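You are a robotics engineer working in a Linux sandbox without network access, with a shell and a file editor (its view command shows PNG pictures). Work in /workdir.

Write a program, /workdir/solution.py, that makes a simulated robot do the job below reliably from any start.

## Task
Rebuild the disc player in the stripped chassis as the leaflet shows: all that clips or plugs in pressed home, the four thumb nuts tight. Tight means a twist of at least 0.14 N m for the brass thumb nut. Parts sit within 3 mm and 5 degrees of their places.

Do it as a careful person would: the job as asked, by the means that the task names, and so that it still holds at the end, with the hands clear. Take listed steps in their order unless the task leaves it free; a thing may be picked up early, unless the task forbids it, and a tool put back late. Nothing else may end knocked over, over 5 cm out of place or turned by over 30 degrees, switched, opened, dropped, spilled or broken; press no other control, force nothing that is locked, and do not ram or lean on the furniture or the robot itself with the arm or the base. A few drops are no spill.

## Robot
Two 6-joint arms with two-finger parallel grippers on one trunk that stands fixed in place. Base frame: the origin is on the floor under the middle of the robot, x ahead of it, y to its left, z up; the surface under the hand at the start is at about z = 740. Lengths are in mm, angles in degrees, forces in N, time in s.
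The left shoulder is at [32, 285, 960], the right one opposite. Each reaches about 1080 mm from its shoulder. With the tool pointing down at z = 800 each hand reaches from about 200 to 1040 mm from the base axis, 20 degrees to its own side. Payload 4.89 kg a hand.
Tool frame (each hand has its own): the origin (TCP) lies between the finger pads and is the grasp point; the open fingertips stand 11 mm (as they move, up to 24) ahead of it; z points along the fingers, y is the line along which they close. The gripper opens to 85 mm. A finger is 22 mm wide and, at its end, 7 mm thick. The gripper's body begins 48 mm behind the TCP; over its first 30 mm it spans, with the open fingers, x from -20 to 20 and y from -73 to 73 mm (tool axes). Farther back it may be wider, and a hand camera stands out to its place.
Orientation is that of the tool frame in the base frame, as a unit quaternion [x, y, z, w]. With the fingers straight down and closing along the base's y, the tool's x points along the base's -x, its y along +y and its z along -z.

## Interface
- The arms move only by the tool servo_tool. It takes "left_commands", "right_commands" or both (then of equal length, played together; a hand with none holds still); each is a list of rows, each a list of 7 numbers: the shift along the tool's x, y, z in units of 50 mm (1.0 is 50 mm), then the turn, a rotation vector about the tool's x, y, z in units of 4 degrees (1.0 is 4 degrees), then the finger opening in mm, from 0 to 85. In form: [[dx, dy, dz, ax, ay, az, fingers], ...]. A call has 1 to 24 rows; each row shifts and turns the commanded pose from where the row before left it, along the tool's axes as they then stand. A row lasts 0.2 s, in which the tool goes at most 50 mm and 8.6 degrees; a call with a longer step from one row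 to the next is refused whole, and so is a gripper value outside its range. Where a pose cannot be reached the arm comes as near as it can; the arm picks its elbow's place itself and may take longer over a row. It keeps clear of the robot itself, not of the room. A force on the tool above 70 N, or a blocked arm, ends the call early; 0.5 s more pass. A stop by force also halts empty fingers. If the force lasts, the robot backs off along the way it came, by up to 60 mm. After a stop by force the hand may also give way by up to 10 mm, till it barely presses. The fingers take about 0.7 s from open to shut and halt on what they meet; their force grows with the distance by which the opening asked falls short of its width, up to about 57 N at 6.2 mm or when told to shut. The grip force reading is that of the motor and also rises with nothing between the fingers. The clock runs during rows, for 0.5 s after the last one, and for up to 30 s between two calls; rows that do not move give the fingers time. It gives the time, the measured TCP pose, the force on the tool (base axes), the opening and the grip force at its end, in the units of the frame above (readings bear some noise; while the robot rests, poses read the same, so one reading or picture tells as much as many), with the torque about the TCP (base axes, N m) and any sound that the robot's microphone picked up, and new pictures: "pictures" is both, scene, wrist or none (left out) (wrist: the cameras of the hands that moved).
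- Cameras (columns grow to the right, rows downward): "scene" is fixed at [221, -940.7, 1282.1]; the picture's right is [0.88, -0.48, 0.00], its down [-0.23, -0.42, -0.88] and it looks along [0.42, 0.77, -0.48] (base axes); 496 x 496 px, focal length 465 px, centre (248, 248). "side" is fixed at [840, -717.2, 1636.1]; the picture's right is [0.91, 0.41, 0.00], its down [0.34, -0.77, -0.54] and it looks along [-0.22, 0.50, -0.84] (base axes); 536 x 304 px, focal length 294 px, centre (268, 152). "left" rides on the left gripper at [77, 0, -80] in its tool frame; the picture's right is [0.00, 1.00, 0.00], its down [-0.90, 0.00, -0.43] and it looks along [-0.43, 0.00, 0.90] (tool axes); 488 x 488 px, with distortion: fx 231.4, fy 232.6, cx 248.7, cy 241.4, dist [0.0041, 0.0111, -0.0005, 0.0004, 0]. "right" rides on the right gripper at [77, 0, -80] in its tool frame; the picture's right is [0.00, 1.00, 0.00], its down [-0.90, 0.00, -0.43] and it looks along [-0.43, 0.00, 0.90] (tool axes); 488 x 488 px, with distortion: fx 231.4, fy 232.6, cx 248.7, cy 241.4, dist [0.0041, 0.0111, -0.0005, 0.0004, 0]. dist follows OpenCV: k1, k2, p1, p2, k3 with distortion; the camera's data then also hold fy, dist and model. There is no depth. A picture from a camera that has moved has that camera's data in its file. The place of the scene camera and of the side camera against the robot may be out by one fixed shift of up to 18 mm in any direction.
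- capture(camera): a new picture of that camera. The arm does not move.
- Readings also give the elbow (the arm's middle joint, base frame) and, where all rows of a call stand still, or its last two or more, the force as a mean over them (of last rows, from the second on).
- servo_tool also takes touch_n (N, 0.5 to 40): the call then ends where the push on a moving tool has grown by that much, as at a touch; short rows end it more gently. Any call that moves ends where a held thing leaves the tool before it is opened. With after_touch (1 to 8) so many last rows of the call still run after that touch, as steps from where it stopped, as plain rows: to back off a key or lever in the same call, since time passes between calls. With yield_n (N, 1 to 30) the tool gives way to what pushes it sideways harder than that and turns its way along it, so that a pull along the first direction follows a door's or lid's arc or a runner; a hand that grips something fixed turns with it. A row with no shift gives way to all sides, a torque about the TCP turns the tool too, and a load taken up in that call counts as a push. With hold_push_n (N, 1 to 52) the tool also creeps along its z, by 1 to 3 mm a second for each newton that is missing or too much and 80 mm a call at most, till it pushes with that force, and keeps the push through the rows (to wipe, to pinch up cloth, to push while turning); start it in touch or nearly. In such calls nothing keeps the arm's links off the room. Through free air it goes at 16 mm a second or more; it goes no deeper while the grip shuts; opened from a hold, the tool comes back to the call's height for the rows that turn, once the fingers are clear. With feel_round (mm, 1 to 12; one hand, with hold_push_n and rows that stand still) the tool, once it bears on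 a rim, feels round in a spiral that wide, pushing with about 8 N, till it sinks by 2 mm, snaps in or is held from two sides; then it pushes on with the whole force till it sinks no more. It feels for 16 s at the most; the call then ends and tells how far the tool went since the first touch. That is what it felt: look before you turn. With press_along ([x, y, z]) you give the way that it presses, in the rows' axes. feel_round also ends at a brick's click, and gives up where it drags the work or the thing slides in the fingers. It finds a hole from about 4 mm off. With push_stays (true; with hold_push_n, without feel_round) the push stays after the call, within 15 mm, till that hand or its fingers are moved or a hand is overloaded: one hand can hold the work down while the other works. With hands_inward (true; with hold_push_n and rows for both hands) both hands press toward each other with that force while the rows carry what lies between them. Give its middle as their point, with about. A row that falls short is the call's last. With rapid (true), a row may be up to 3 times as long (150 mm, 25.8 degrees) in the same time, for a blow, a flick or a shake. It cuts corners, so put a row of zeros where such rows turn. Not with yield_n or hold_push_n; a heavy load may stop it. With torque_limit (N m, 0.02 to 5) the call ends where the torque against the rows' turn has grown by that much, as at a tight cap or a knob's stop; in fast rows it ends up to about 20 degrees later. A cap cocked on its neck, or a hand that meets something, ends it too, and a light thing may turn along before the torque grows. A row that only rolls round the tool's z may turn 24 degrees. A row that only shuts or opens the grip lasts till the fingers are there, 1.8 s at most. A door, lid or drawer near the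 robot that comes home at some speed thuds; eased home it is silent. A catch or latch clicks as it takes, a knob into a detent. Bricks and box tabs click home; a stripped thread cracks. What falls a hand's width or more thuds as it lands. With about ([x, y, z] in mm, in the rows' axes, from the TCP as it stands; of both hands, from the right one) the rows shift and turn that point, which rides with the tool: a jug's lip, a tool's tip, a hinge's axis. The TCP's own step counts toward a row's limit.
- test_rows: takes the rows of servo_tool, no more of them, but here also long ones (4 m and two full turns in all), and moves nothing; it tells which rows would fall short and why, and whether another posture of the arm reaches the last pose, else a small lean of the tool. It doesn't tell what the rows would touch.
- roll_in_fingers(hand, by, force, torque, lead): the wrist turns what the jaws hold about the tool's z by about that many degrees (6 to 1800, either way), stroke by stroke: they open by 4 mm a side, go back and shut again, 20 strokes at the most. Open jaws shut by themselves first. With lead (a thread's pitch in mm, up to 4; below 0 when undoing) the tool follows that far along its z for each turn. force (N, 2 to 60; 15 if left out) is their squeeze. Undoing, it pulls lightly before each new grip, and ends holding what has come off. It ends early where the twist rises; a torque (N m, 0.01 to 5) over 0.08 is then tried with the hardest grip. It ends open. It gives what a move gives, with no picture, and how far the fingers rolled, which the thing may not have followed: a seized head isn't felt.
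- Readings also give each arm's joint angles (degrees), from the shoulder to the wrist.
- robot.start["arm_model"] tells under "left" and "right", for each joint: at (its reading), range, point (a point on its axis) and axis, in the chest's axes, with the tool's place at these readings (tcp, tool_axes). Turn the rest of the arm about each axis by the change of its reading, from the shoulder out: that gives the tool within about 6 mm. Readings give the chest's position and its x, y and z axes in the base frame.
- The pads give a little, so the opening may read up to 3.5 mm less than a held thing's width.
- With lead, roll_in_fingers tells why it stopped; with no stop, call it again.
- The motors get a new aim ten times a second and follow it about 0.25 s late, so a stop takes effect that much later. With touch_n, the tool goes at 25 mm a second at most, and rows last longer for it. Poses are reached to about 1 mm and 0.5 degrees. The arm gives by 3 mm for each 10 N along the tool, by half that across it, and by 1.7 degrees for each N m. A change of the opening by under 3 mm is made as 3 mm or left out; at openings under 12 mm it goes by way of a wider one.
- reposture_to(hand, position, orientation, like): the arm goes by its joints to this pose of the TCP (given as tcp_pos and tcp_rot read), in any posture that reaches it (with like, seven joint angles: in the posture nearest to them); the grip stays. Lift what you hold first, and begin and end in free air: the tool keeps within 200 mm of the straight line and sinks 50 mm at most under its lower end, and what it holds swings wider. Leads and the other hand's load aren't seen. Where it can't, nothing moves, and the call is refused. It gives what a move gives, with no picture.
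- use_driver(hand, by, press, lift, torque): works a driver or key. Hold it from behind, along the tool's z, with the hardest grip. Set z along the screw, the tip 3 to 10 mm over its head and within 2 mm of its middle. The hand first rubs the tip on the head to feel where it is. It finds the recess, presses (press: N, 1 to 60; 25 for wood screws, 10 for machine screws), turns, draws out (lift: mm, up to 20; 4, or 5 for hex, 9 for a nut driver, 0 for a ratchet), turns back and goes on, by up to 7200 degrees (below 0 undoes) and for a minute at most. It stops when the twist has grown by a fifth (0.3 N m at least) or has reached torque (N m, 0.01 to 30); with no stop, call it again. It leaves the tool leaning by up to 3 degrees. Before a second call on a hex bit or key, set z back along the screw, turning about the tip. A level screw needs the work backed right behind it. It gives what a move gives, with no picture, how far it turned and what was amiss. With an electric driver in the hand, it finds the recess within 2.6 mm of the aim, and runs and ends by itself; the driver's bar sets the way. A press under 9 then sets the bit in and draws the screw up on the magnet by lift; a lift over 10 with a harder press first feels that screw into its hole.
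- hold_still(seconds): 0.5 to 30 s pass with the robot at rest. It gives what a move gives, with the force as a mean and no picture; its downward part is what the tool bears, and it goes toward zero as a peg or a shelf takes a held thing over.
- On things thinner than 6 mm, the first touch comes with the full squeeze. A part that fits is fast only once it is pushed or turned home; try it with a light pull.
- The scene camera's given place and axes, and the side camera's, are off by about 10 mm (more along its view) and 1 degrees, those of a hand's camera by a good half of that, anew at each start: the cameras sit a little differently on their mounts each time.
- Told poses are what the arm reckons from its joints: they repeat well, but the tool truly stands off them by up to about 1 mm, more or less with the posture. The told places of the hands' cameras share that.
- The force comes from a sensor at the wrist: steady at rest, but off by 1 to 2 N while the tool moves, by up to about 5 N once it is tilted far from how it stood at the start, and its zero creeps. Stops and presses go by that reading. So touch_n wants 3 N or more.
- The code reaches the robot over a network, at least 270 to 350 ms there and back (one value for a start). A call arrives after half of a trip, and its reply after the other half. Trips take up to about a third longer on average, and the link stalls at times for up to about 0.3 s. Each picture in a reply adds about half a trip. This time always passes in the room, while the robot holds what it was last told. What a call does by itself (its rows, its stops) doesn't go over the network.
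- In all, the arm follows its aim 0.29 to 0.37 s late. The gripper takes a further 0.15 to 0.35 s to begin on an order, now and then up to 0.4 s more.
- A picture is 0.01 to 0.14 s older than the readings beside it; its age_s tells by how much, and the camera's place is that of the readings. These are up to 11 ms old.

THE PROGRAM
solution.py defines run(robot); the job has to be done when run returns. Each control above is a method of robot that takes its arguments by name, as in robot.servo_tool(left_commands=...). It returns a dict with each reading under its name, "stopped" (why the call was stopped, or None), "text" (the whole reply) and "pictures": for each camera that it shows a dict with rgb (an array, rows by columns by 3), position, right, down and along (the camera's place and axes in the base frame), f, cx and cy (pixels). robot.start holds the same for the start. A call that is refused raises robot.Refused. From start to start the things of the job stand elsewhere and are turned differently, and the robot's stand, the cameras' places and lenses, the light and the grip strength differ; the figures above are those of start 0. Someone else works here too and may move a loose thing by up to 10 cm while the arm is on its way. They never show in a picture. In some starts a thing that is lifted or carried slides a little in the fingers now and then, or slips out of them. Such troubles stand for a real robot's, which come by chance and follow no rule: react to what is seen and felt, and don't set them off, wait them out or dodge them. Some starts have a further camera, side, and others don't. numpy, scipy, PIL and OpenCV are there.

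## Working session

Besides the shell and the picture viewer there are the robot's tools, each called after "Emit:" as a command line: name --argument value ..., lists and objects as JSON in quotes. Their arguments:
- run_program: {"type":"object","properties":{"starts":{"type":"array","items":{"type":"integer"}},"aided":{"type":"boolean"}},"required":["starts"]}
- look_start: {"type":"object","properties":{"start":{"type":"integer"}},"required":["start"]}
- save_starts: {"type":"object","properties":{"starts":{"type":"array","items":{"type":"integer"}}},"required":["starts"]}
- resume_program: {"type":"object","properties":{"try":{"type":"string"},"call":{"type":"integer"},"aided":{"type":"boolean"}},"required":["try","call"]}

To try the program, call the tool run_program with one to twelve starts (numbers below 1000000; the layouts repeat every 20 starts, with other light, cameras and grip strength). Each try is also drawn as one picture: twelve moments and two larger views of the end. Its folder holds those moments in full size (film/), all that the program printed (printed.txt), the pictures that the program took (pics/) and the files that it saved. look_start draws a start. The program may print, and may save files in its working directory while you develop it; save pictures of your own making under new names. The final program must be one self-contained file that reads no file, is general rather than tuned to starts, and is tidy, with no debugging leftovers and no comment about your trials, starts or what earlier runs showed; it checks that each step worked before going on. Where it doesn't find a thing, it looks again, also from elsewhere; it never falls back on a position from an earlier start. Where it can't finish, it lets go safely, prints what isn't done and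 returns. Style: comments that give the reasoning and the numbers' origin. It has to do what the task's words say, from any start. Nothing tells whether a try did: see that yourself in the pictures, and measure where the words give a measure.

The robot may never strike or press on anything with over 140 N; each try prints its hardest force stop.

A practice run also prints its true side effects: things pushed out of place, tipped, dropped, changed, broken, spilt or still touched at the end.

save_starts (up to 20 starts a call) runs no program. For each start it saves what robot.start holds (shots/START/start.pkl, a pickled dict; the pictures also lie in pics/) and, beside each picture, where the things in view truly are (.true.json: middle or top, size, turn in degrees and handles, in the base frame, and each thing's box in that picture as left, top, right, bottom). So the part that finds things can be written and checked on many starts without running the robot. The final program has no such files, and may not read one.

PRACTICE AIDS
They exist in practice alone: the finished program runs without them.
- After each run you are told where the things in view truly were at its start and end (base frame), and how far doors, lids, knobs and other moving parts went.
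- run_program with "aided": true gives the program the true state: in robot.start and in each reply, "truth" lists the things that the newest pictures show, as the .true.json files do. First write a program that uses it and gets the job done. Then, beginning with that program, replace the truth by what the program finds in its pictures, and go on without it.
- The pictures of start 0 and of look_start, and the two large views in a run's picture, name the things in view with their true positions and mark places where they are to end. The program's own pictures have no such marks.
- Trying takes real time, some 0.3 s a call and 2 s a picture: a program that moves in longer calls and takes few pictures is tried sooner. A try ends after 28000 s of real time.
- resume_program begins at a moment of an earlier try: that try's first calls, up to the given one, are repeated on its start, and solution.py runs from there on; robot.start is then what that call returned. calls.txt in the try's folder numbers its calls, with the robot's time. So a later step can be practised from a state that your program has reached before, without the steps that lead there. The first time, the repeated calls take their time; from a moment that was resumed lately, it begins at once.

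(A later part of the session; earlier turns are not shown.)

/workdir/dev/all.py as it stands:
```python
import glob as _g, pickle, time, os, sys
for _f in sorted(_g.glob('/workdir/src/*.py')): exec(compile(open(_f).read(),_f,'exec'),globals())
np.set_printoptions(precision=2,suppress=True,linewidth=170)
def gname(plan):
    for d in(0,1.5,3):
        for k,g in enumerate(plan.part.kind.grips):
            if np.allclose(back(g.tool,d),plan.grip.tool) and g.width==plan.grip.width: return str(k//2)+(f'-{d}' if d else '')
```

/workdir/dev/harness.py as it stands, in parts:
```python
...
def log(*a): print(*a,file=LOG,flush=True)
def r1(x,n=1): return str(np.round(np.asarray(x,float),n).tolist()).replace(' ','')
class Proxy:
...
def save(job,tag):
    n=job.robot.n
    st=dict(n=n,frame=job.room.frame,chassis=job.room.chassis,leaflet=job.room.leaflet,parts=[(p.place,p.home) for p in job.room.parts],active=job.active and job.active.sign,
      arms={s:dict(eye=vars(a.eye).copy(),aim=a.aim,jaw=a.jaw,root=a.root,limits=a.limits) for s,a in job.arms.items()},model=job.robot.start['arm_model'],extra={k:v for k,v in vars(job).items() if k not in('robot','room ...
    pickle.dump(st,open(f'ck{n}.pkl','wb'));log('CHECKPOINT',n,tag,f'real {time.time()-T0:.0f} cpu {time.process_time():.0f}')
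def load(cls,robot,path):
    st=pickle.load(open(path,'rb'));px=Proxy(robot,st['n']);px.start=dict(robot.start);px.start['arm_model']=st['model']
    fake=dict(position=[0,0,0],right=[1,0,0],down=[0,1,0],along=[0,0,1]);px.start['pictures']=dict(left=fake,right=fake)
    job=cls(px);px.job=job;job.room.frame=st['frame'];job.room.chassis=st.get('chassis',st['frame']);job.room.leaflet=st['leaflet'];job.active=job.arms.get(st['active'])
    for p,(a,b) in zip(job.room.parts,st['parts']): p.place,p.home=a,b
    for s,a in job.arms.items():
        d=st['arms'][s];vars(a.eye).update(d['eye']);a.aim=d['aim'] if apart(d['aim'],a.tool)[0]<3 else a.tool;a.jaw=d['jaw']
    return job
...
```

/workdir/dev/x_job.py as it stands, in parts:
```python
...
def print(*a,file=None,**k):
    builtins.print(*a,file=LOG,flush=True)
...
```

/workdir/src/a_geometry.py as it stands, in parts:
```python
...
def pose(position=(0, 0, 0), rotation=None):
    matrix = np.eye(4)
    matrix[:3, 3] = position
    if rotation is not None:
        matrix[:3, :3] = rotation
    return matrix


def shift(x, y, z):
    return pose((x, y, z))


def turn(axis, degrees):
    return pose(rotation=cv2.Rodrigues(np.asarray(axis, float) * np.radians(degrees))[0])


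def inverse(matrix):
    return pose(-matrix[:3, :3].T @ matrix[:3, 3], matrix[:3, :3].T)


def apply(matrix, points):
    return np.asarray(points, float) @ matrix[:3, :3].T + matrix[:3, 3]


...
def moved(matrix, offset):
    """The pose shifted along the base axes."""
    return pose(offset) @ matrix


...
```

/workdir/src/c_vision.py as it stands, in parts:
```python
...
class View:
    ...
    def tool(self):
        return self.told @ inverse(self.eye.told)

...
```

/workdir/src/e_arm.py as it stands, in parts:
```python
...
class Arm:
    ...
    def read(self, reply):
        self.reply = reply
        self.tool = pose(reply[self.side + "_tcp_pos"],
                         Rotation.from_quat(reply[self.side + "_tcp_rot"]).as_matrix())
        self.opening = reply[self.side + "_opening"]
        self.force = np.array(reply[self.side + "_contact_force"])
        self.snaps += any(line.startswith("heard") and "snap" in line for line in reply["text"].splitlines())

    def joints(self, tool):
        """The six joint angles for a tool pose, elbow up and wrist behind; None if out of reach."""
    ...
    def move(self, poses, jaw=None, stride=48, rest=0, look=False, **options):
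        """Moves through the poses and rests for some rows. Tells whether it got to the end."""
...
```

```bash
cd /workdir; cat src/d_search.py
```

```text
# ---------------------------------------------------------------------------------------------
# Searching: where on the bench do several pictures agree with a part's outline and colours?
# ---------------------------------------------------------------------------------------------

# Each material's usual tone (see View.tones) and its spread, measured under many lights.
TONES = {
    "mat": ((0, 0.01, 0), (0.25, 0.08, 0.04)), "wood": ((0, 0.81, 0.06), (0.3, 0.16, 0.05)),
    "green": ((-0.5, 0.28, 0.33), (0.35, 0.2, 0.17)), "brown": ((-0.35, 1.1, 0), (0.35, 0.4, 0.07)),
    "yellow": ((0, 1.17, 0.29), (0.4, 0.35, 0.12)), "brass": ((-0.35, 1.45, 0.28), (0.45, 0.45, 0.15)),
    "blue": ((-0.45, -0.5, -0.03), (0.35, 0.22, 0.06)), "black": ((-0.75, 0.25, -0.05), (0.35, 0.14, 0.06)),
    "glass": ((-1.1, 0.25, 0.05), (0.45, 0.4, 0.15)), "metal": ((0.05, 0.4, -0.01), (0.4, 0.25, 0.06)),
    "steel": ((0.15, 0.25, 0), (0.35, 0.12, 0.05)), "white": ((0.35, 0.4, 0), (0.25, 0.17, 0.05)),
    "red": ((-0.8, 1.1, -0.36), (0.45, 0.4, 0.15)), "hole": ((-1.2, 0.3, 0), (0.6, 0.7, 0.15)),
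}


def tone_match(tones, material):
    """From -1, where a tone is that of the bare mat or bench, to 1 for the material's."""
    def likelihood(name):
        mean, width = np.float32(TONES[name])
        return (1 + (((tones - mean) / width) ** 2).sum(-1) / 4) ** -3.5 / width.prod()

    own = likelihood(material)
    return 2 * own / (own + likelihood("mat") + likelihood("wood") + 1.5) - 1


def surface(solid, eye, count, margin=0):
    """Rays from an eye into the solid's box: the points they hit and the material there, and
    the points in the box that the other rays were aimed at."""
    aims = solid.centre + (solid.size + 2 * margin) * np.random.default_rng(0).uniform(-0.5, 0.5, (count, 3))
    depth, piece, _ = solid.cast(eye, unit(aims - eye))
    hit = np.isfinite(depth)
    return eye + unit(aims - eye)[hit] * depth[hit, None], solid.material[piece[hit]], aims[~hit]


def likeness(solid, place, views, things):
    """How well the pictures show the solid's colours at this pose and not round it, -1 to 1.
    Small patches count for more than their share: it is they that tell a part's ends apart."""
    found, around = {}, []
    for view in views:
        local, hiders = inverse(view.camera) @ place, view.hiders(things)
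        points, material, beside = surface(solid, inverse(local)[:3, 3], 700, 5)
        seen, beside = apply(local, points), apply(local, beside)
        shown = view.shows(seen, hiders)
        for name in set(material[shown]) & set(TONES):
            found.setdefault(name, []).extend(tone_match(view.tones(seen[shown & (material == name)]), name))
        beside = beside[view.shows(beside, hiders)]
        if len(beside) and found:
            around.extend(tone_match(view.tones(beside), max(found, key=lambda name: len(found[name]))))
    if not found:
        return 0.0
    own = np.average([np.mean(each) for each in found.values()], weights=[len(each) ** 0.5 for each in found.values()])
    return own - (np.mean(np.maximum(around, 0)) if around else 0)


class Relief:
    """Edges and colours at each cell of a grid over the bench, level by level, as the mean of
    all views that see the cell. What really lies at a level agrees between views; the rest
    smears out. area holds the grid's corners in the frame, whose z is the mat's top."""

    LEVEL, SIDES, RIM = 4, 12, 40  # mm between levels; directions of edges; spare cells all round

    def __init__(self, views, frame, area, things, cell=2):
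        self.frame, self.corner, self.cell, self.cache = frame, np.array(area[0], float), cell, {}
        self.size = tuple(((np.array(area[1]) - area[0]) // cell).astype(int).tolist())
        self.cells = np.dstack(np.meshgrid(*map(np.arange, self.size))) * cell + self.corner
        self.maps = [self.flatten(view, things) for view in views]

    def flatten(self, view, things):
        """A view laid out on the mat's plane: edge direction (doubled, so that its sign drops
        out), tones, and whether the pixel is of use. Also the camera's place over that plane."""
        camera = inverse(self.frame) @ view.camera
        x, y = (start + self.cell * np.arange(-self.RIM, count + self.RIM, 0.5)
                for start, count in zip(self.corner, self.size))
        seen = apply(inverse(camera), np.dstack([*np.meshgrid(x, y), np.zeros((len(y), len(x)))]))
        pixels = view.project(seen)
        usable = sample(view.bare(things), pixels / view.COARSE) * view.inside(pixels, 2) * (seen[..., 2] > 30)
        tones = view.tones(seen)
        gx, gy = (cv2.Sobel(tones, cv2.CV_32F, k, 1 - k) / 8 for k in (1, 0))
        edge = np.dstack([(gx * gx - gy * gy).sum(2), 2 * (gx * gy).sum(2)])
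        strength = np.sqrt(np.linalg.norm(edge, axis=2, keepdims=True)) + 1e-6
        edge = cv2.GaussianBlur(edge / (strength * (strength + 0.06)), (0, 0), 1.0)
        layers = np.dstack([edge, tones, np.ones_like(usable)]) * usable[..., None]
        return np.ascontiguousarray(layers[::2, ::2], np.float32), camera[:3, 3]

    def layer(self, level, what):
        """The evidence, in hundredths, for a material or an edge's direction (a number) at a level."""
        if level not in self.cache:
            stack = []
            for layers, eye in self.maps:
                # A higher plane's picture is the mat's, shrunk toward the point under the camera.
                scale, foot = eye[2] / max(eye[2] - level * self.LEVEL, 1), (eye[:2] - self.corner) / self.cell
                stack.append(cv2.warpAffine(layers, np.c_[scale * np.eye(2), foot * (1 - scale) + self.RIM],
                                            self.size, flags=cv2.INTER_LINEAR | cv2.WARP_INVERSE_MAP))
            stack = np.array(stack)
            total, whole = stack.sum(0), stack[..., 5:] > 0.99
            tones, count = np.sort(np.where(whole, stack[..., 2:5], 9), axis=0), whole.sum(0)[None]
            median = (np.take_along_axis(tones, np.maximum(count - 1, 0) // 2, 0)  # leaves glare out
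                      + np.take_along_axis(tones, count // 2, 0))[0] / 2
            self.cache[level] = total[..., :2] / (total[..., 5:] + 0.5), median, count[0, ..., 0] > 0
        if (level, what) not in self.cache:
            edge, tones, seen = self.cache[level]
            if what in TONES:
                found = tone_match(tones, what) * seen
            else:
                phase = 2 * np.pi * what / self.SIDES
                found = edge @ np.float32([-np.cos(phase), -np.sin(phase)])
            self.cache[level, what] = np.rint(100 * found).astype(np.int16)
        return self.cache[level, what]

    def free(self, things):
        """The cells over which none of these things lies."""
        spots = apply(self.frame, np.insert(self.cells, 2, 15, axis=2)).reshape(-1, 3)
        eye = apply(self.frame, (0, 0, 1e5))
        return np.isinf(first_hit(things, eye, unit(spots - eye))).reshape(self.cells.shape[:2])

    def matches(self, solid, rest, period, stances, count):
        """The best poses of a solid that rests so, as (score, pose); it looks the same again
        after turning by period degrees. Each stance is a lean, the height of the solid's lowest
        point, and a mask of the cells where it may lie like that."""
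        rest = rest @ pose(-solid.centre)
        points, tangents, patches, materials = template(solid, rest)
        spots, hull = np.vstack([points, patches]), apply(rest, solid.creases(3)[0])
        steps = int(np.radians(period) * np.linalg.norm(spots[:, :2], axis=1).max() / self.cell / 1.3)
        (width, height), found = self.size, []
        for lean, base, mask in stances:
            left, top, columns, rows = cv2.boundingRect(mask.astype(np.uint8))
            for yaw in np.linspace(0, period, max(steps, 1), endpoint=False) if rows else ():
                turned = lean @ turn(Z, yaw)
                turned[2, 3] = base - (hull @ turned[2, :3]).min()
                cells = np.rint(apply(turned, spots) / (self.cell, self.cell, self.LEVEL)) + (left, top, 0)
                sides = np.rint(np.arctan2(tangents @ turned[1, :3], tangents @ turned[0, :3]) / np.pi * self.SIDES)
                score = np.where(mask[top:top + rows, left:left + columns], 0, -15000).astype(np.int16)
                for (i, j, level), what in zip(cells.astype(int).tolist(), (sides % self.SIDES).tolist() + materials):
                    if -columns < i < width and -rows < j < height:
                        source = self.layer(level, what)[max(j, 0):j + rows, max(i, 0):i + columns]
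                        score[max(-j, 0):, max(-i, 0):][:source.shape[0], :source.shape[1]] += source
                for _ in range(count):
                    _, best, _, (i, j) = cv2.minMaxLoc(score)
                    found.append((best / 100 / len(points),
                                  self.frame @ shift(*self.cells[top + j, left + i], 0) @ turned @ rest))
                    cv2.circle(score, (i, j), int(12 / self.cell), -15000, -1)
        return found


def template(solid, rest):
    """What shows from straight above: edge points with their tangents, and patches of colour."""
    random, eye = np.random.default_rng(0), apply(inverse(rest), (0.1, 0.2, 2000))
    points, tangents = solid.outline(eye, 1.5)
    few = np.resize(random.permutation(len(points)), 100)
    patches, material, _ = surface(solid, eye, 1500)
    groups = [np.flatnonzero(material == name) for name in TONES]
    shares = np.sqrt([len(group) for group in groups])
    some = np.concatenate([group[:round(22 * share / shares.sum())] for group, share in zip(groups, shares)])
    return (apply(rest, points[few]), tangents[few] @ rest[:3, :3].T,
            apply(rest, patches[some]), material[some].tolist())


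def best_views(views, solid, place, things, count):
    """The views that show most of the solid, and largest."""
    spots = apply(place, solid.centre + solid.size * np.random.default_rng(0).uniform(-0.4, 0.4, (24, 3)))
    ranked = []
    for view in views:
        seen = apply(inverse(view.camera), spots)
        ranked.append(view.shows(seen, view.hiders(things)).mean() / np.linalg.norm(seen.mean(0)))
    return [views[k] for k in np.argsort(ranked)[::-1][:count] if ranked[k] > 0.3 * max(ranked)]


def upright_at(solid, place):
    """A frame at the solid's middle with the base's axes, as seen from the solid's own."""
    return inverse(place) @ pose(apply(place, solid.centre))


def examine(kind, place, views, things):
    """Fits a rough pose to the views. Returns how much it then looks like the part, and the pose."""
    views, lean = best_views(views, kind.solid, place, things, 5), min(10, 400 / kind.solid.extent)
    for _ in range(2):
        freedom = leeway(upright_at(kind.solid, place), (2, 2, 2), (lean, lean, lean / 2))
        place, worth = fit(kind.solid, place, views, freedom, things, reach=9)
    return worth + 0.3 * likeness(kind.solid, place, views, things), place


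def candidates(kind, relief, things, count):
    """Rough poses of a kind of part: a list for each of count spots, the likeliest first."""
    free, solid = relief.free(things), kind.solid
    stances = [(LEVEL, base, free) for base in kind.bases]
    for (axis, end), degrees in itertools.product(np.ndindex(2, 2), kind.leans):
        # Across the mat's edge a part leans down to the bench.
        outward = (2 * end - 1) * (relief.cells[..., axis] - MAT[end, axis])
        stances.append((turn(np.cross(Z, np.eye(3)[axis]), (2 * end - 1) * degrees), -MAT_THICKNESS,
                        free & (outward > -4) & (outward < min(solid.extent, 30) + 2)))
    found = []
    for rotation, period in kind.rests:
        found += relief.matches(solid, rotation, period, stances, min(count, 7))
    found.sort(key=lambda each: -each[0])
    spots, middles = [], np.zeros((0, 3))
    for score, place in found[:1500]:
        gaps = np.linalg.norm(middles - apply(place, solid.centre), axis=1)
        if not len(gaps) or gaps.min() > max(12, 0.6 * solid.extent):
            if len(spots) < count and score > 0.1:
                spots.append([(score, place)])
                middles = np.vstack([middles, apply(place, solid.centre)])
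        else:
            spot = spots[gaps.argmin()]
            if len(spot) < 4 and score > 0.75 * spot[0][0] and all(kind.apart(place, other)[1] > 22 for _, other in spot):
                spot.append((score, place))
    return [[place for _, place in spot] for spot in spots]


def search(kind, count, relief, views, things):
    """Up to count poses at which the views show a part of this kind, the likeliest first.
    In surveys, parts score 0.3 to 0.85 and what merely resembles them 0.3 at most."""
    found = []
    for k, spot in enumerate(candidates(kind, relief, [each for each in things if each[0] is not HOLDERS], count + 8)):
        if k > count and sum(score > 0.36 for score, _ in found) >= count:
            break
        score, place = max((examine(kind, place, views, things) for place in spot), key=first)
        if kind.spin is Z and score > 0.15 and (score < 0.42 or angle(place[:3, 2], Z) > 10):
            score, place = max([(score, place)] + [examine(kind, each, views, things)
                                                   for each in kind.tumbled(place)], key=first)
        if score > 0.27 and all(kind.apart(place, other)[0] > 10 for _, other in found):
            found.append((score, place))
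    return [place for _, place in sorted(found, key=first, reverse=True)[:count]]


def find_chassis(views):
    """The chassis's rough pose, its open side toward the robot. Its mat lies on the bench."""
    relief = Relief(views, shift(0, 0, BENCH + MAT_THICKNESS), ((320, -440), (1000, 440)), [], cell=4)
    anywhere = [(LEVEL, CHASSIS.low[:, 2].min(), np.ones(relief.cells.shape[:2], bool))]
    tries = [relief.matches(CHASSIS, turn(Z, yaw), 0, anywhere, 1)[0] for yaw in np.arange(-12, 13, 1.5)]
    place = max(tries, key=first)[1]
    for reach in (10, 6):
        place, worth = fit(CHASSIS, place, views, leeway(LEVEL, (4, 4, 0.3), (0.01, 0.01, 1)), reach=reach)
    return place, worth
```

```bash
cd /workdir; grep -v "^P " runs/022_start44/log.txt | cut -c1-330 | head -50; cat runs/022_start44/calls.txt | head -5; ls runs/022_start44 runs/022_start44/film | head -40
```

```text
  1 t2 r 6r j85  @ [399.5,-329.5,1039.5] F [0.6,0.0,0.8] M [0.01,0.08,-0.02] o 85.2 0.1 
  2 t6 l 12r j40  @ [446.8,315.4,838.4] F [-0.6,-1.2,0.2] M [0.2,-0.08,0.07] o 39.6 0.0 
1 2.2 s servo_tool
2 5.6 s servo_tool
3 7.0 s servo_tool
4 9.2 s servo_tool
5 11.4 s servo_tool
runs/022_start44:
calls.txt
film
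film.png
log.txt
pics
printed.txt
probe.pkl
solution.py

runs/022_start44/film:
00_0s.png
01_25s.png
02_50s.png
03_77s.png
04_102s.png
05_129s.png
06_153s.png
07_190s.png
08_238s.png
09_294s.png
10_368s.png
11_455s.png
```

```bash
cd /workdir; python -c "
import pickle,numpy as np
np.set_printoptions(precision=0,suppress=True,linewidth=200)
for J,T,text,el,root in pickle.load(open('runs/022_start44/probe.pkl','rb')):
    print(J,np.array(el),[l[:100] for l in text.split('\n') if 'lean' in l or 'stopped' in l or 'press' in l])
print(root)
"
```

```text
[-19.   3. 156. 183.  82. -18.] [  85.  421. 1384.] []
[-13.   2. 138. 141.  90. -13.] [  80.  417. 1385.] []
[-10.  14. 120. 110.  94.  -9.] [ 161.  430. 1373.] []
[-14.  12. 145. 181.  84. -13.] [ 144.  434. 1376.] []
[-11.  11. 128. 139.  90. -11.] [ 143.  429. 1377.] []
[ -8.  22. 109. 106.  94.  -8.] [ 217.  436. 1355.] []
[-12.  17. 136. 177.  85. -11.] [ 185.  439. 1366.] []
[ -9.  18. 118. 137.  90.  -9.] [ 192.  434. 1364.] []
[ -8.  28.  99. 102.  94.  -8.] [ 260.  441. 1334.] ['the left forearm leant on something, up to 35 N', 'hardest press of base, trunk or arm so far: 35 N']
[-10.  22. 128. 174.  86.  -9.] [ 218.  442. 1354.] ['hardest press of base, trunk or arm so far: 36 N']
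[ -8.  24. 110. 133.  90.  -8.] [ 228.  438. 1350.] ['hardest press of base, trunk or arm so far: 36 N']
[-9. 34. 89. 98. 94. -8.] [ 296.  448. 1313.] ['hardest press of base, trunk or arm so far: 36 N']
[ -9.  26. 119. 170.  86.  -9.] [ 248.  444. 1341.] ['hardest press of base, trunk or arm so far: 36 N']
[ -8.  29. 101. 130.  90.  -8.] [ 263.  442. 1333.] ['the left forearm leant on something, up to 30 N', 'hardest press of base, trunk or arm so far: 36 N']
[-8. 40. 79. 94. 93. -7.] [ 330.  451. 1287.] ['hardest press of base, trunk or arm so far: 36 N']
[ -8.  32. 109. 165.  87.  -7.] [ 284.  445. 1320.] ['hardest press of base, trunk or arm so far: 36 N']
[ -9.  35.  90. 125.  90.  -8.] [ 303.  450. 1307.] ['hardest press of base, trunk or arm so far: 36 N']
[-7. 48. 64. 87. 93. -6.] [ 374.  452. 1245.] ['hardest press of base, trunk or arm so far: 36 N']
[ -8.  39.  96. 160.  87.  -7.] [ 323.  450. 1292.] ['the left forearm leant on something, up to 8 N', 'hardest press of base, trunk or arm so far: 36 N']
[ -8.  44.  75. 118.  90.  -7.] [ 351.  451. 1268.] ['hardest press of base, trunk or arm so far: 36 N']
[-6. 59. 42. 76. 93. -6.] [ 424.  453. 1177.] ['hardest press of base, trunk or arm so far: 36 N']
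[ 60. 420. 960.]
```

```bash
cd /workdir; python -c "
from PIL import Image
ims=[Image.open('runs/022_start44/film/'+n) for n in ['06_153s.png','11_455s.png']]
print([i.size for i in ims])
w=sum(i.size[0] for i in ims);o=Image.new('RGB',(w,ims[0].size[1]));x=0
for i in ims:o.paste(i,(x,0));x+=i.size[0]
o.resize((w*3//2,o.size[1]*3//2)).save('view/a.png')"; ls runs/022_start44/pics; grep -h -B1 -A1 "leant" runs/021_start4*/log.txt | cut -c1-260 | head -40
```

```text
[(640, 400), (640, 400)]
000_left.json
000_left.png
000_right.json
000_right.png
000_scene.json
000_scene.png
000_side.json
000_side.png
  226 t585 l 15r j85  @ [98.4,449.8,61.0] F [-0.1,-0.4,0.7] M [0.09,-0.04,0.0] o 85.3 0.0 
  227 t587 l 3r j85  @ [43.5,449.5,53.0] F [-0.1,-0.3,0.5] M [0.08,-0.03,0.01] o 85.3 0.0 the left forearm leant on something, up to 20 N | r3 the arm was blocked; the commanded pose is now the measured one
damper: the arm was stopped on its way
  228 t589 l 6r j85 {'touch_n': 20} @ [51.2,451.9,81.7] F [-0.4,-0.2,0.2] M [0.06,-0.07,0.02] o 85.3 0.0 the left forearm leant on something, up to 16 N
PLAN damper 10.3 left open 24 grip 12 -> mat from [26.7,447.3,-0.8] z[0.0,1.0,-0.1]
  229 t593 l 24r j85  @ [47.9,437.9,86.1] F [-0.5,-0.3,0.8] M [0.06,-0.1,0.03] o 85.3 0.0 the left forearm leant on something, up to 75 N | hardest press of base, trunk or arm so far: 73 N | r10 the arm was blocked (forearm on something outside); the commanded
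damper: the arm was stopped on its way
--
PLAN damper 10.7 left open 24 grip 12 -> mat from [26.7,447.3,-0.8] z[0.0,1.0,-0.1]
  232 t600 l 3r j85  @ [43.0,450.0,55.1] F [-0.3,-0.4,0.4] M [0.1,-0.05,0.0] o 85.3 0.1 the left forearm leant on something, up to 25 N | hardest press of base, trunk or arm so far: 73 N | r3 the arm was blocked; the commanded pose is now the measured one
damper: the arm was stopped on its way
  233 t602 l 6r j85 {'touch_n': 20} @ [50.4,451.3,84.0] F [-0.5,-0.2,0.2] M [0.05,-0.07,0.01] o 85.3 0.0 the left forearm leant on something, up to 11 N | hardest press of base, trunk or arm so far: 73 N
PLAN damper 12.3 left open 24 grip 12 -> mat from [26.7,447.3,-0.8] z[0.0,1.0,-0.1]
  234 t607 l 24r j85  @ [46.0,438.1,89.0] F [-0.3,-0.3,0.3] M [0.08,-0.06,0.0] o 85.3 0.0 the left forearm leant on something, up to 78 N | hardest press of base, trunk or arm so far: 75 N | r11 the arm was blocked (forearm on something outside); the commanded
damper: the arm was stopped on its way
--
PLAN damper 12.7 left open 24 grip 12 -> mat from [26.7,447.3,-0.8] z[0.0,1.0,-0.1]
  237 t614 l 3r j85  @ [42.5,449.3,54.8] F [-0.5,-0.2,0.1] M [0.06,-0.07,0.02] o 85.3 0.0 the left forearm leant on something, up to 21 N | hardest press of base, trunk or arm so far: 75 N | r3 the arm was blocked; the commanded pose is now the measured one
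damper: the arm was stopped on its way
  238 t616 l 6r j85 {'touch_n': 20} @ [49.5,451.3,83.3] F [-0.1,-0.5,0.2] M [0.11,-0.01,-0.02] o 85.3 0.1 the left forearm leant on something, up to 21 N | hardest press of base, trunk or arm so far: 75 N
PLAN damper 14.3 left open 24 grip 12 -> mat from [26.7,447.3,-0.8] z[0.0,1.0,-0.1]
  239 t620 l 24r j85  @ [45.2,438.3,87.8] F [0.2,-0.5,0.4] M [0.09,0.02,0.01] o 85.3 0.1 the left forearm leant on something, up to 79 N | hardest press of base, trunk or arm so far: 78 N | r10 the arm was blocked (forearm on something outside); the commanded 
damper: the arm was stopped on its way
--
PLAN damper 14.7 left open 24 grip 12 -> mat from [26.7,447.3,-0.8] z[0.0,1.0,-0.1]
  242 t627 l 3r j85  @ [42.6,449.4,54.9] F [-0.5,-0.4,0.5] M [0.1,-0.09,0.0] o 85.3 0.0 the left forearm leant on something, up to 21 N | hardest press of base, trunk or arm so far: 78 N | r3 the arm was blocked; the commanded pose is now the measured one
damper: the arm was stopped on its way
  243 t630 l 6r j85 {'touch_n': 20} @ [50.3,451.4,84.0] F [-0.4,0.1,0.4] M [0.03,-0.06,0.02] o 85.3 0.0 the left forearm leant on something, up to 10 N | hardest press of base, trunk or arm so far: 78 N
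PLAN damper 16.3 left open 24 grip 12 -> mat from [26.7,447.3,-0.8] z[0.0,1.0,-0.1]
  244 t634 l 24r j85  @ [45.0,439.3,88.4] F [-0.5,-0.1,0.5] M [0.04,-0.09,0.02] o 85.3 0.1 the left forearm leant on something, up to 80 N | hardest press of base, trunk or arm so far: 78 N | r11 the arm was blocked (forearm on something outside); the commande
damper: the arm was stopped on its way
--
PLAN damper 16.7 left open 24 grip 12 -> mat from [26.7,447.3,-0.8] z[0.0,1.0,-0.1]
  247 t641 l 3r j85  @ [42.6,449.6,55.2] F [-0.2,-0.2,0.7] M [0.06,-0.06,0.02] o 85.3 0.1 the left forearm leant on something, up to 23 N | hardest press of base, trunk or arm so far: 78 N | r3 the arm was blocked; the commanded pose is now the measured one
damper: the arm was stopped on its way
--
PLAN damper 18.3 left open 24 grip 12 -> mat from [26.7,447.3,-0.8] z[0.0,1.0,-0.1]
  249 t648 l 24r j85  @ [44.3,438.2,88.8] F [0.1,0.1,0.0] M [0.01,0.01,0.02] o 85.3 0.0 the left forearm leant on something, up to 81 N | hardest press of base, trunk or arm so far: 79 N | r11 the arm was blocked (forearm on something outside); the commanded p
damper: the arm was stopped on its way
--
```

View /workdir/view/a.png

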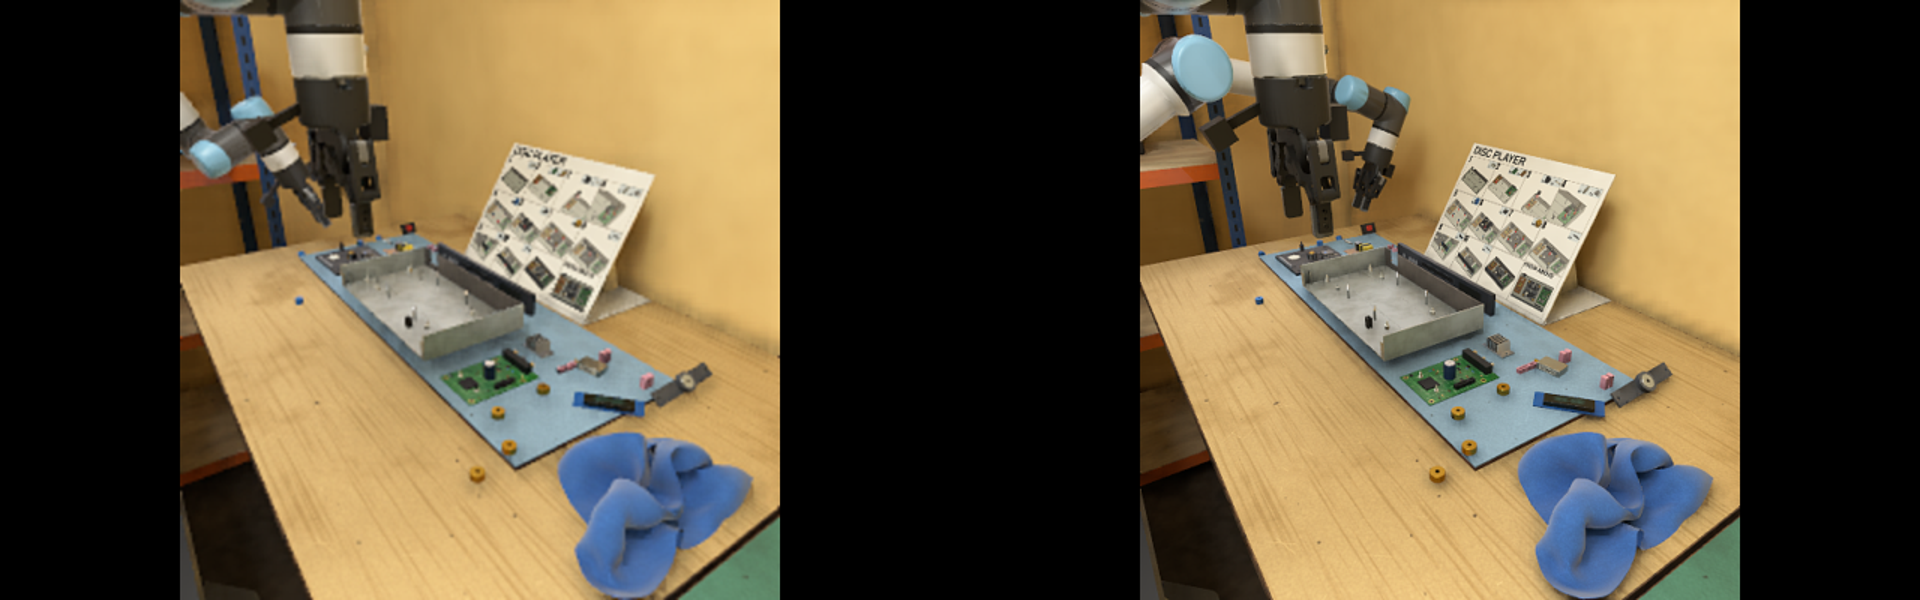

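```bash
cd /workdir; cat > dev/t_shelf.py <<'E'
exec(open('/workdir/dev/all.py').read())
P=pickle.load(open('/workdir/runs/022_start44/probe.pkl','rb'))
F=shift(627,-75,748)
class A(Arm):
    def __init__(s): s.sign=1;s.root=np.array([60,420,960.])
a=A()
def pts(J):
    frame=pose(a.root)@turn(Z,-J[0]);upper=frame@turn(Y,J[1]);fore=upper@shift(0,0,425)@turn(Y,J[2])
    return inverse(F)@fore
np.set_printoptions(precision=0,suppress=True,linewidth=200)
for J,T,text,el,root in P:
    f=pts(J);print('leant' in text and 'C' or ' ',apply(f,(0,-7,0)),apply(f,(0,-7,392)),apply(f,(0,50,392)),f[:3,1]*100)
E
python dev/t_shelf.py; grep -h "frame" runs/021_start4[034]/log.txt | head; for r in 40 43 44; do grep -m3 -B3 "leant" runs/021_start$r/log.txt | cut -c1-200; echo; done
```

```text
  [-542.  496.  636.] [-409.  542.  270.] [-428.  596.  270.] [-33.  95.   0.]
  [-547.  492.  637.] [-307.  549.  332.] [-320.  604.  332.] [-23.  97.   0.]
  [-466.  505.  625.] [-189.  553.  351.] [-199.  609.  351.] [-17.  99.   0.]
  [-483.  509.  628.] [-332.  548.  269.] [-346.  603.  269.] [-25.  97.   0.]
  [-485.  504.  629.] [-233.  552.  332.] [-244.  608.  332.] [-19.  98.   0.]
  [-410.  511.  607.] [-116.  554.  351.] [-124.  610.  351.] [-14.  99.   0.]
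  [-442.  514.  618.] [-267.  552.  269.] [-279.  607.  269.] [-21.  98.   0.]
  [-436.  509.  616.] [-169.  552.  332.] [-178.  609.  332.] [-16.  99.   0.]
C [-367.  516.  586.] [-56. 561. 351.] [-64. 617. 351.] [-14.  99.   0.]
  [-409.  517.  606.] [-215.  553.  268.] [-225.  609.  268.] [-18.  98.   0.]
  [-398.  513.  602.] [-117.  554.  332.] [-125.  611.  332.] [-15.  99.   0.]
  [-332.  524.  565.] [ -7. 573. 351.] [-15. 629. 351.] [-15.  99.   0.]
  [-379.  519.  593.] [-162.  555.  268.] [-171.  611.  268.] [-16.  99.   0.]
C [-364.  517.  585.] [-67. 560. 332.] [-75. 616. 332.] [-14.  99.   0.]
  [-297.  526.  539.] [ 44. 574. 351.] [ 36. 630. 351.] [-14.  99.   0.]
  [-343.  520.  572.] [-99. 555. 268.] [-107.  612.  268.] [-14.  99.   0.]
  [-324.  525.  559.] [ -8. 572. 332.] [-16. 629. 332.] [-15.  99.   0.]
  [-253.  526.  497.] [108. 571. 351.] [101. 627. 351.] [-12.  99.   0.]
C [-303.  525.  544.] [-29. 564. 267.] [-37. 620. 267.] [-14.  99.   0.]
  [-276.  526.  520.] [ 65. 571. 332.] [ 57. 628. 332.] [-13.  99.   0.]
  [-203.  528.  429.] [179. 570. 351.] [173. 627. 351.] [-11.  99.   0.]
frame [577.3,-74.3,748.1]
frame [626.8,-24.6,747.6]
frame [626.9,-74.2,748.0]
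CHECKPOINT 225 step 9 damper real 840 cpu 51
PLAN damper 8.7 left open 24 grip 12 -> mat from [26.7,447.3,-0.8] z[0.0,1.0,-0.1]
  226 t585 l 15r j85  @ [98.4,449.8,61.0] F [-0.1,-0.4,0.7] M [0.09,-0.04,0.0] o 85.3 0.0 
  227 t587 l 3r j85  @ [43.5,449.5,53.0] F [-0.1,-0.3,0.5] M [0.08,-0.03,0.01] o 85.3 0.0 the left forearm leant on something, up to 20 N | r3 the arm was blocked; the commanded pose is now the measur
damper: the arm was stopped on its way
  228 t589 l 6r j85 {'touch_n': 20} @ [51.2,451.9,81.7] F [-0.4,-0.2,0.2] M [0.06,-0.07,0.02] o 85.3 0.0 the left forearm leant on something, up to 16 N
PLAN damper 10.3 left open 24 grip 12 -> mat from [26.7,447.3,-0.8] z[0.0,1.0,-0.1]
  229 t593 l 24r j85  @ [47.9,437.9,86.1] F [-0.5,-0.3,0.8] M [0.06,-0.1,0.03] o 85.3 0.0 the left forearm leant on something, up to 75 N | hardest press of base, trunk or arm so far: 73 N | r10 the a

  80 t227 l 7r j85 {'touch_n': 20} @ [211.8,447.5,84.6] F [0.1,-0.8,0.3] M [0.11,0.01,0.0] o 85.2 0.0 
   look_round ['[196.9,518.8,5.9] z[0.0,-0.0,1.0]']
PLAN switch 1.1 left open 35.6 grip 2 -> mat from [196.9,518.8,5.9] z[0.0,-0.0,1.0]
  86 t242 l 3r j85  @ [172.5,492.4,61.3] F [0.9,-1.2,1.1] M [0.17,0.23,0.06] o 85.2 0.0 the left forearm leant on something, up to 21 N | r3 the arm was blocked (forearm on something outside); the com
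switch: the arm was stopped on its way
  87 t245 l 7r j85 {'touch_n': 20} @ [163.3,489.3,89.8] F [0.8,-1.3,0.9] M [0.2,0.2,0.04] o 85.2 0.0 the left forearm leant on something, up to 32 N

   seated -1.0 truth-belief [-0.2,-0.2,0.5]
CHECKPOINT 194 step 7 damper real 781 cpu 49
PLAN damper 1.6 left open 28 grip 1 -> seat from [42.9,428.3,5.0] z[-0.0,0.0,1.0]
  195 t527 l 15r j85  @ [92.7,431.6,103.8] F [-0.2,-0.2,0.0] M [0.03,-0.04,0.0] o 85.2 0.1 the left forearm leant on something, up to 28 N | r14 the arm was blocked (forearm on something outside); the
```

```bash
cd /workdir; cat > dev/x_shelf.py <<'E'
exec(open('/workdir/dev/harness.py').read())
def run(robot):
    job=Job(Proxy(robot));c=[t for t in robot.start['truth'] if 'chassis' in t['name']][0]['centre']
    F=job.room.frame=shift(c[0],c[1],748);arm=job.arms[1];out=[];log('frame',c)
    job.arms[-1].move([shift(400,-330,1040)@DOWN])
    for x,tilt,z in [(-150,0,90),(-50,0,90),(0,0,90),(30,0,90),(70,0,90),(90,0,90),(110,0,90),(140,0,90),(190,0,90),(190,0,200),(30,0,200),(0,25,90),(110,-25,90),(190,-25,90)]:
        T=F@shift(x,390,z)@turn(Y,tilt)@DOWN
        if arm.joints(T) is None: continue
        arm.move([moved(arm.aim,[0,F[1,3]+380-arm.aim[1,3],0]),T],40,rest=1)
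        arm.move([moved(T,(0,42,0))],stride=20,rest=1)
        for k in range(30):
            ok=arm.move([moved(arm.aim,(0,3,0))],stride=1)
            J=np.delete(arm.reply['left_joint angles'],2);hit='leant' in arm.reply['text'] or not ok
            out.append((J,arm.tool,hit,arm.root,F))
            if hit: break
        log('P',x,tilt,r1(apply(inverse(F),arm.tool[:3,3])),re.findall(r'the left (.*N)',arm.reply['text'])[:1],ok)
    pickle.dump(out,open('probe.pkl','wb'))
E
cat solution.py
```

```text
exec(open('/workdir/dev/x_shelf.py').read())
```

Emit:
run_program --starts '[44,43]' --aided true

```text
start 44: the program ran to its end; ended at 362 s after 216 calls; force stops 0; side effects: none; picture: runs/023_start44/film.png
truly, at the start (base frame, mm): stripped player chassis middle [627.0, -75.0, 777.0], turned -90.0 degrees; mains switch block middle [817.0, 376.0, 758.0], turned -179.0 degrees; blue rubber damper middle [437.0, 115.0, 746.0], turned 61.0 degrees; blue rubber damper middle [522.0, 374.0, 747.0], turned 180.0 degrees; blue rubber damper middle [668.0, 354.0, 754.0], turned -12.0 degrees; blue rubber damper middle [730.0, 374.0, 749.0], turned 19.0 degrees; black disc drive middle [597.0, 210.0, 764.0], turned -90.0 degrees; blue display board middle [701.0, -489.0, 753.0], turned 131.0 degrees; black front panel middle [784.0, -35.0, 771.0], turned -90.0 degrees; brown mains board middle [734.0, 215.0, 762.0], turned 0.0 degrees; green decoder board middle [600.0, -337.0, 762.0], turned -90.0 degrees; white ceramic fuse middle [735.0, 325.0, 751.0], turned -82.0 degrees; finned cooler middle [714.0, -313.0, 758.0], turned -90.0 degrees; tuner module middle [748.0, -404.0, 754.0], turned 95.0 degrees; brass thumb nut middle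 [550.0, -425.0, 754.0], turned -90.0 degrees; brass thumb nut middle [466.0, -499.0, 746.0], turned -83.0 degrees
truly, at the end (base frame, mm): stripped player chassis middle [627.0, -75.0, 777.0], turned -90.0 degrees; mains switch block middle [817.0, 376.0, 758.0], turned -179.0 degrees; blue rubber damper middle [437.0, 115.0, 746.0], turned 61.0 degrees; blue rubber damper middle [522.0, 374.0, 747.0], turned 180.0 degrees; blue rubber damper middle [668.0, 354.0, 754.0], turned -12.0 degrees; blue rubber damper middle [730.0, 374.0, 749.0], turned 19.0 degrees; black disc drive middle [597.0, 210.0, 764.0], turned -90.0 degrees; blue display board middle [701.0, -489.0, 753.0], turned 131.0 degrees; black front panel middle [784.0, -35.0, 771.0], turned -90.0 degrees; brown mains board middle [734.0, 215.0, 762.0], turned 0.0 degrees; green decoder board middle [600.0, -337.0, 762.0], turned -90.0 degrees; white ceramic fuse middle [735.0, 325.0, 751.0], turned -82.0 degrees; finned cooler middle [714.0, -313.0, 758.0], turned -90.0 degrees; tuner module middle [748.0, -404.0, 754.0], turned 95.0 degrees; brass thumb nut middle [550.0, -425.0, 754.0], turned -90.0 degrees; brass thumb nut middle [466.0, -499.0, 746.0], turned -83.0 degrees

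start 43: the program ran to its end; ended at 448 s after 277 calls; force stops 0; side effects: none; picture: runs/023_start43/film.png
truly, at the start (base frame, mm): stripped player chassis middle [627.0, -25.0, 777.0], turned -90.0 degrees; mains switch block middle [848.0, 428.0, 754.0], turned -69.0 degrees; blue rubber damper middle [606.0, 384.0, 754.0], turned -70.0 degrees; blue rubber damper middle [468.0, 241.0, 746.0], turned -103.0 degrees; blue rubber damper middle [676.0, 429.0, 747.0], turned 50.0 degrees; blue rubber damper middle [783.0, 373.0, 754.0], turned 33.0 degrees; black disc drive middle [597.0, 260.0, 764.0], turned -90.0 degrees; blue display board middle [804.0, -407.0, 753.0], turned -17.0 degrees; black front panel middle [784.0, 15.0, 771.0], turned -90.0 degrees; brown mains board middle [734.0, 265.0, 762.0], turned 0.0 degrees; green decoder board middle [600.0, -287.0, 762.0], turned -90.0 degrees; white ceramic fuse middle [802.0, 318.0, 751.0], turned -2.0 degrees; finned cooler middle [709.0, -287.0, 758.0], turned 93.0 degrees; tuner module middle [718.0, -365.0, 754.0], turned -45.0 degrees; brass thumb nut middle [588.0, -412.0, 754.0], turned 66.0 degrees; brass thumb nut middle [537.0, -462.0, 754.0], turned 78.0 degrees
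truly, at the end (base frame, mm): stripped player chassis middle [627.0, -25.0, 777.0], turned -90.0 degrees; mains switch block middle [848.0, 428.0, 754.0], turned -69.0 degrees; blue rubber damper middle [606.0, 384.0, 754.0], turned -70.0 degrees; blue rubber damper middle [468.0, 241.0, 746.0], turned -103.0 degrees; blue rubber damper middle [676.0, 429.0, 747.0], turned 50.0 degrees; blue rubber damper middle [783.0, 373.0, 754.0], turned 33.0 degrees; black disc drive middle [597.0, 260.0, 764.0], turned -90.0 degrees; blue display board middle [804.0, -407.0, 753.0], turned -17.0 degrees; black front panel middle [784.0, 15.0, 771.0], turned -90.0 degrees; brown mains board middle [734.0, 265.0, 762.0], turned 0.0 degrees; green decoder board middle [600.0, -287.0, 762.0], turned -90.0 degrees; white ceramic fuse middle [802.0, 318.0, 751.0], turned -2.0 degrees; finned cooler middle [709.0, -287.0, 758.0], turned 93.0 degrees; tuner module middle [718.0, -365.0, 754.0], turned -45.0 degrees; brass thumb nut middle [588.0, -412.0, 754.0], turned 66.0 degrees; brass thumb nut middle [537.0, -462.0, 754.0], turned 78.0 degrees
```

```bash
cd /workdir; cat > dev/t_shelf.py <<'E'
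exec(open('/workdir/dev/all.py').read())
class A(Arm):
    def __init__(s): s.sign=1;s.root=np.array([60,420,960.])
a=A()
np.set_printoptions(precision=0,suppress=True,linewidth=200)
for run in ('023_start44','023_start43'):
    P=pickle.load(open(f'/workdir/runs/{run}/probe.pkl','rb'));L=[l.strip() for l in open(f'/workdir/runs/{run}/log.txt') if l.startswith('P ')];k=0
    for i,(J,T,hit,root,F) in enumerate(P):
        if i+1<len(P) and P[i+1][1][1,3]>T[1,3]-1.5 and not hit and abs(P[i+1][1][0,3]-T[0,3])<5: continue
        frame=pose(a.root)@turn(Z,-J[0]);upper=frame@turn(Y,J[1]);f=inverse(F)@upper@shift(0,0,425)@turn(Y,J[2])
        print(hit and 'C' or ' ',apply(f,(0,0,0)),apply(f,(0,0,392)),'head',round(-J[0],1),L[min(k,len(L)-1)][:90]);k+=1
E
python dev/t_shelf.py
```

```text
  [-524.  513.  634.] [-293.  608.  332.] head 22.4 P -150 0 [-149.8,521.6,90.0] [] True
C [-440.  523.  617.] [-177.  582.  332.] head 12.6 P -50 0 [-50.8,471.8,90.2] ['forearm leant on something, up to 22 N'] True
C [-401.  523.  602.] [-121.  570.  332.] head 9.5 P 0 0 [-0.2,453.0,90.0] ['forearm leant on something, up to 7 N'] True
C [-379.  523.  592.] [-89. 567. 332.] head 8.6 P 30 0 [30.0,448.4,90.2] ['forearm leant on something, up to 20 N'] True
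C [-351.  525.  577.] [-47. 566. 332.] head 7.8 P 70 0 [70.2,446.3,90.1] ['forearm leant on something, up to 6 N'] True
C [-338.  527.  568.] [-28. 570. 332.] head 7.9 P 90 0 [90.1,450.3,90.0] ['forearm leant on something, up to 24 N'] True
C [-325.  532.  560.] [ -9. 579. 333.] head 8.6 P 110 0 [109.8,461.5,90.2] ['forearm leant on something, up to 6 N'] True
C [-308.  548.  545.] [ 15. 614. 332.] head 11.6 P 140 0 [139.6,503.2,89.9] ['forearm leant on something, up to 8 N'] True
C [-275.  555.  515.] [ 64. 625. 332.] head 11.6 P 190 0 [189.7,512.2,90.4] ['forearm leant on something, up to 7 N'] True
C [-306.  549.  543.] [ 65. 625. 442.] head 11.6 P 190 0 [189.8,512.7,200.3] ['forearm leant on something, up to 6 N'] True
C [-437.  515.  616.] [-90. 569. 442.] head 8.8 P 30 0 [29.9,450.9,199.9] ['forearm leant on something, up to 20 N'] True
C [-333.  530.  565.] [ -8. 580. 352.] head 8.6 P 0 25 [-0.2,461.7,90.7] ['forearm leant on something, up to 5 N'] True
C [-346.  529.  573.] [-103.  566.  268.] head 8.7 P 110 -25 [109.7,446.9,90.5] ['forearm leant on something, up to 8 N'] True
C [-300.  534.  540.] [-22. 575. 267.] head 8.3 P 190 -25 [190.0,454.2,90.1] ['forearm leant on something, up to 12 N'] True
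  [-522.  470.  634.] [-302.  592.  333.] head 29.0 P -150 0 [-149.8,522.6,90.5] [] True
C [-445.  495.  616.] [-194.  597.  333.] head 22.1 P -50 0 [-50.4,509.6,90.9] ['forearm leant on something, up to 9 N'] True
C [-406.  492.  603.] [-134.  571.  332.] head 16.2 P 0 0 [0.3,468.6,90.2] ['forearm leant on something, up to 22 N'] True
C [-385.  494.  593.] [-102.  570.  332.] head 15.1 P 30 0 [29.4,466.4,89.7] ['forearm leant on something, up to 20 N'] True
C [-356.  497.  577.] [-60. 572. 332.] head 14.0 P 70 0 [70.0,464.8,90.6] ['forearm leant on something, up to 7 N'] True
C [-343.  499.  569.] [-39. 572. 332.] head 13.5 P 90 0 [90.1,464.4,90.1] ['forearm leant on something, up to 10 N'] True
C [-329.  503.  559.] [-19. 580. 332.] head 13.8 P 110 0 [110.2,471.6,90.0] ['forearm leant on something, up to 25 N'] True
C [-311.  517.  543.] [  7. 605. 331.] head 15.6 P 140 0 [140.0,502.5,89.7] ['forearm leant on something, up to 14 N'] True
  [-278.  528.  512.] [ 57. 624. 332.] head 16.0 P 190 0 [189.9,522.5,90.0] [] True
  [-308.  519.  540.] [ 57. 624. 442.] head 16.0 P 190 0 [190.2,522.7,200.4] [] True
C [-441.  479.  616.] [-102.  570.  442.] head 15.1 P 30 0 [30.1,466.3,200.3] ['forearm leant on something, up to 18 N'] True
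C [-337.  501.  565.] [-18. 579. 351.] head 13.7 P 0 25 [0.2,470.4,89.9] ['forearm leant on something, up to 14 N'] True
C [-353.  504.  574.] [-116.  570.  269.] head 15.5 P 110 -25 [109.6,465.5,90.2] ['forearm leant on something, up to 5 N'] True
C [-306.  508.  541.] [-32. 573. 269.] head 13.5 P 190 -25 [189.7,464.3,89.8] ['forearm leant on something, up to 8 N'] True
```

```bash
cd /workdir; cat > dev/t_shelf.py <<'E'
exec(open('/workdir/dev/all.py').read())
from scipy.optimize import least_squares
np.set_printoptions(precision=1,suppress=True,linewidth=200)
fs=[]
for run in ('023_start44','023_start43'):
    for J,T,hit,root,F in pickle.load(open(f'/workdir/runs/{run}/probe.pkl','rb')):
        if hit: fs.append(inverse(F)@pose(root)@turn(Z,-J[0])@turn(Y,J[1])@shift(0,0,425)@turn(Y,J[2]))
def gaps(p):
    xe,yf,r,c,R=p;out=[]
    for f in fs:
        d=lambda P:np.hypot(np.maximum(P[:,0]-xe,0),np.maximum(yf-P[:,1],0))
        out.append([d(apply(f,np.linspace((0,-7,0),(0,-7,392),60))).min()-r,d(apply(f,[(0,c,392)])).min()-R])
    return np.array(out)
for fix in (None,622):
    g=lambda p:np.r_[gaps(p).min(1),(p[1]-fix) if fix else 0]
    s=least_squares(g,[-70,622,45,15,45]);print(s.x);print(gaps(s.x).T)
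E
python dev/t_shelf.py
```

```text
[-29.6 710.7 110.3 146.4   0. ]
[[25.2 37.8 40.1 41.2 37.6 29.7  0.  -0.   0.  38.4 29.7 41.3 33.1 10.4 36.3 36.7 35.7 35.4 28.2  8.2 36.7 29.1 37.2 33.8]
 [-0.  -0.  -0.  -0.  -0.  -0.  14.8 64.7 65.1 -0.  -0.  -0.  -0.  -0.  -0.  -0.  -0.  -0.  -0.  -0.  -0.  -0.  -0.  -0. ]]
[  0.4 622.   17.4  56.6  -0. ]
[[29.4 42.  44.3 45.4 41.8 32.2  0.   0.  -0.  42.6 32.  45.5 37.1 14.6 40.5 40.9 39.9 39.6 31.9  7.7 40.9 32.7 41.4 38. ]
 [ 0.   0.   0.   0.   0.   0.   2.8 52.7 53.2  0.   0.   0.   0.   0.   0.   0.   0.   0.   0.   0.   0.   0.   0.   0. ]]
```

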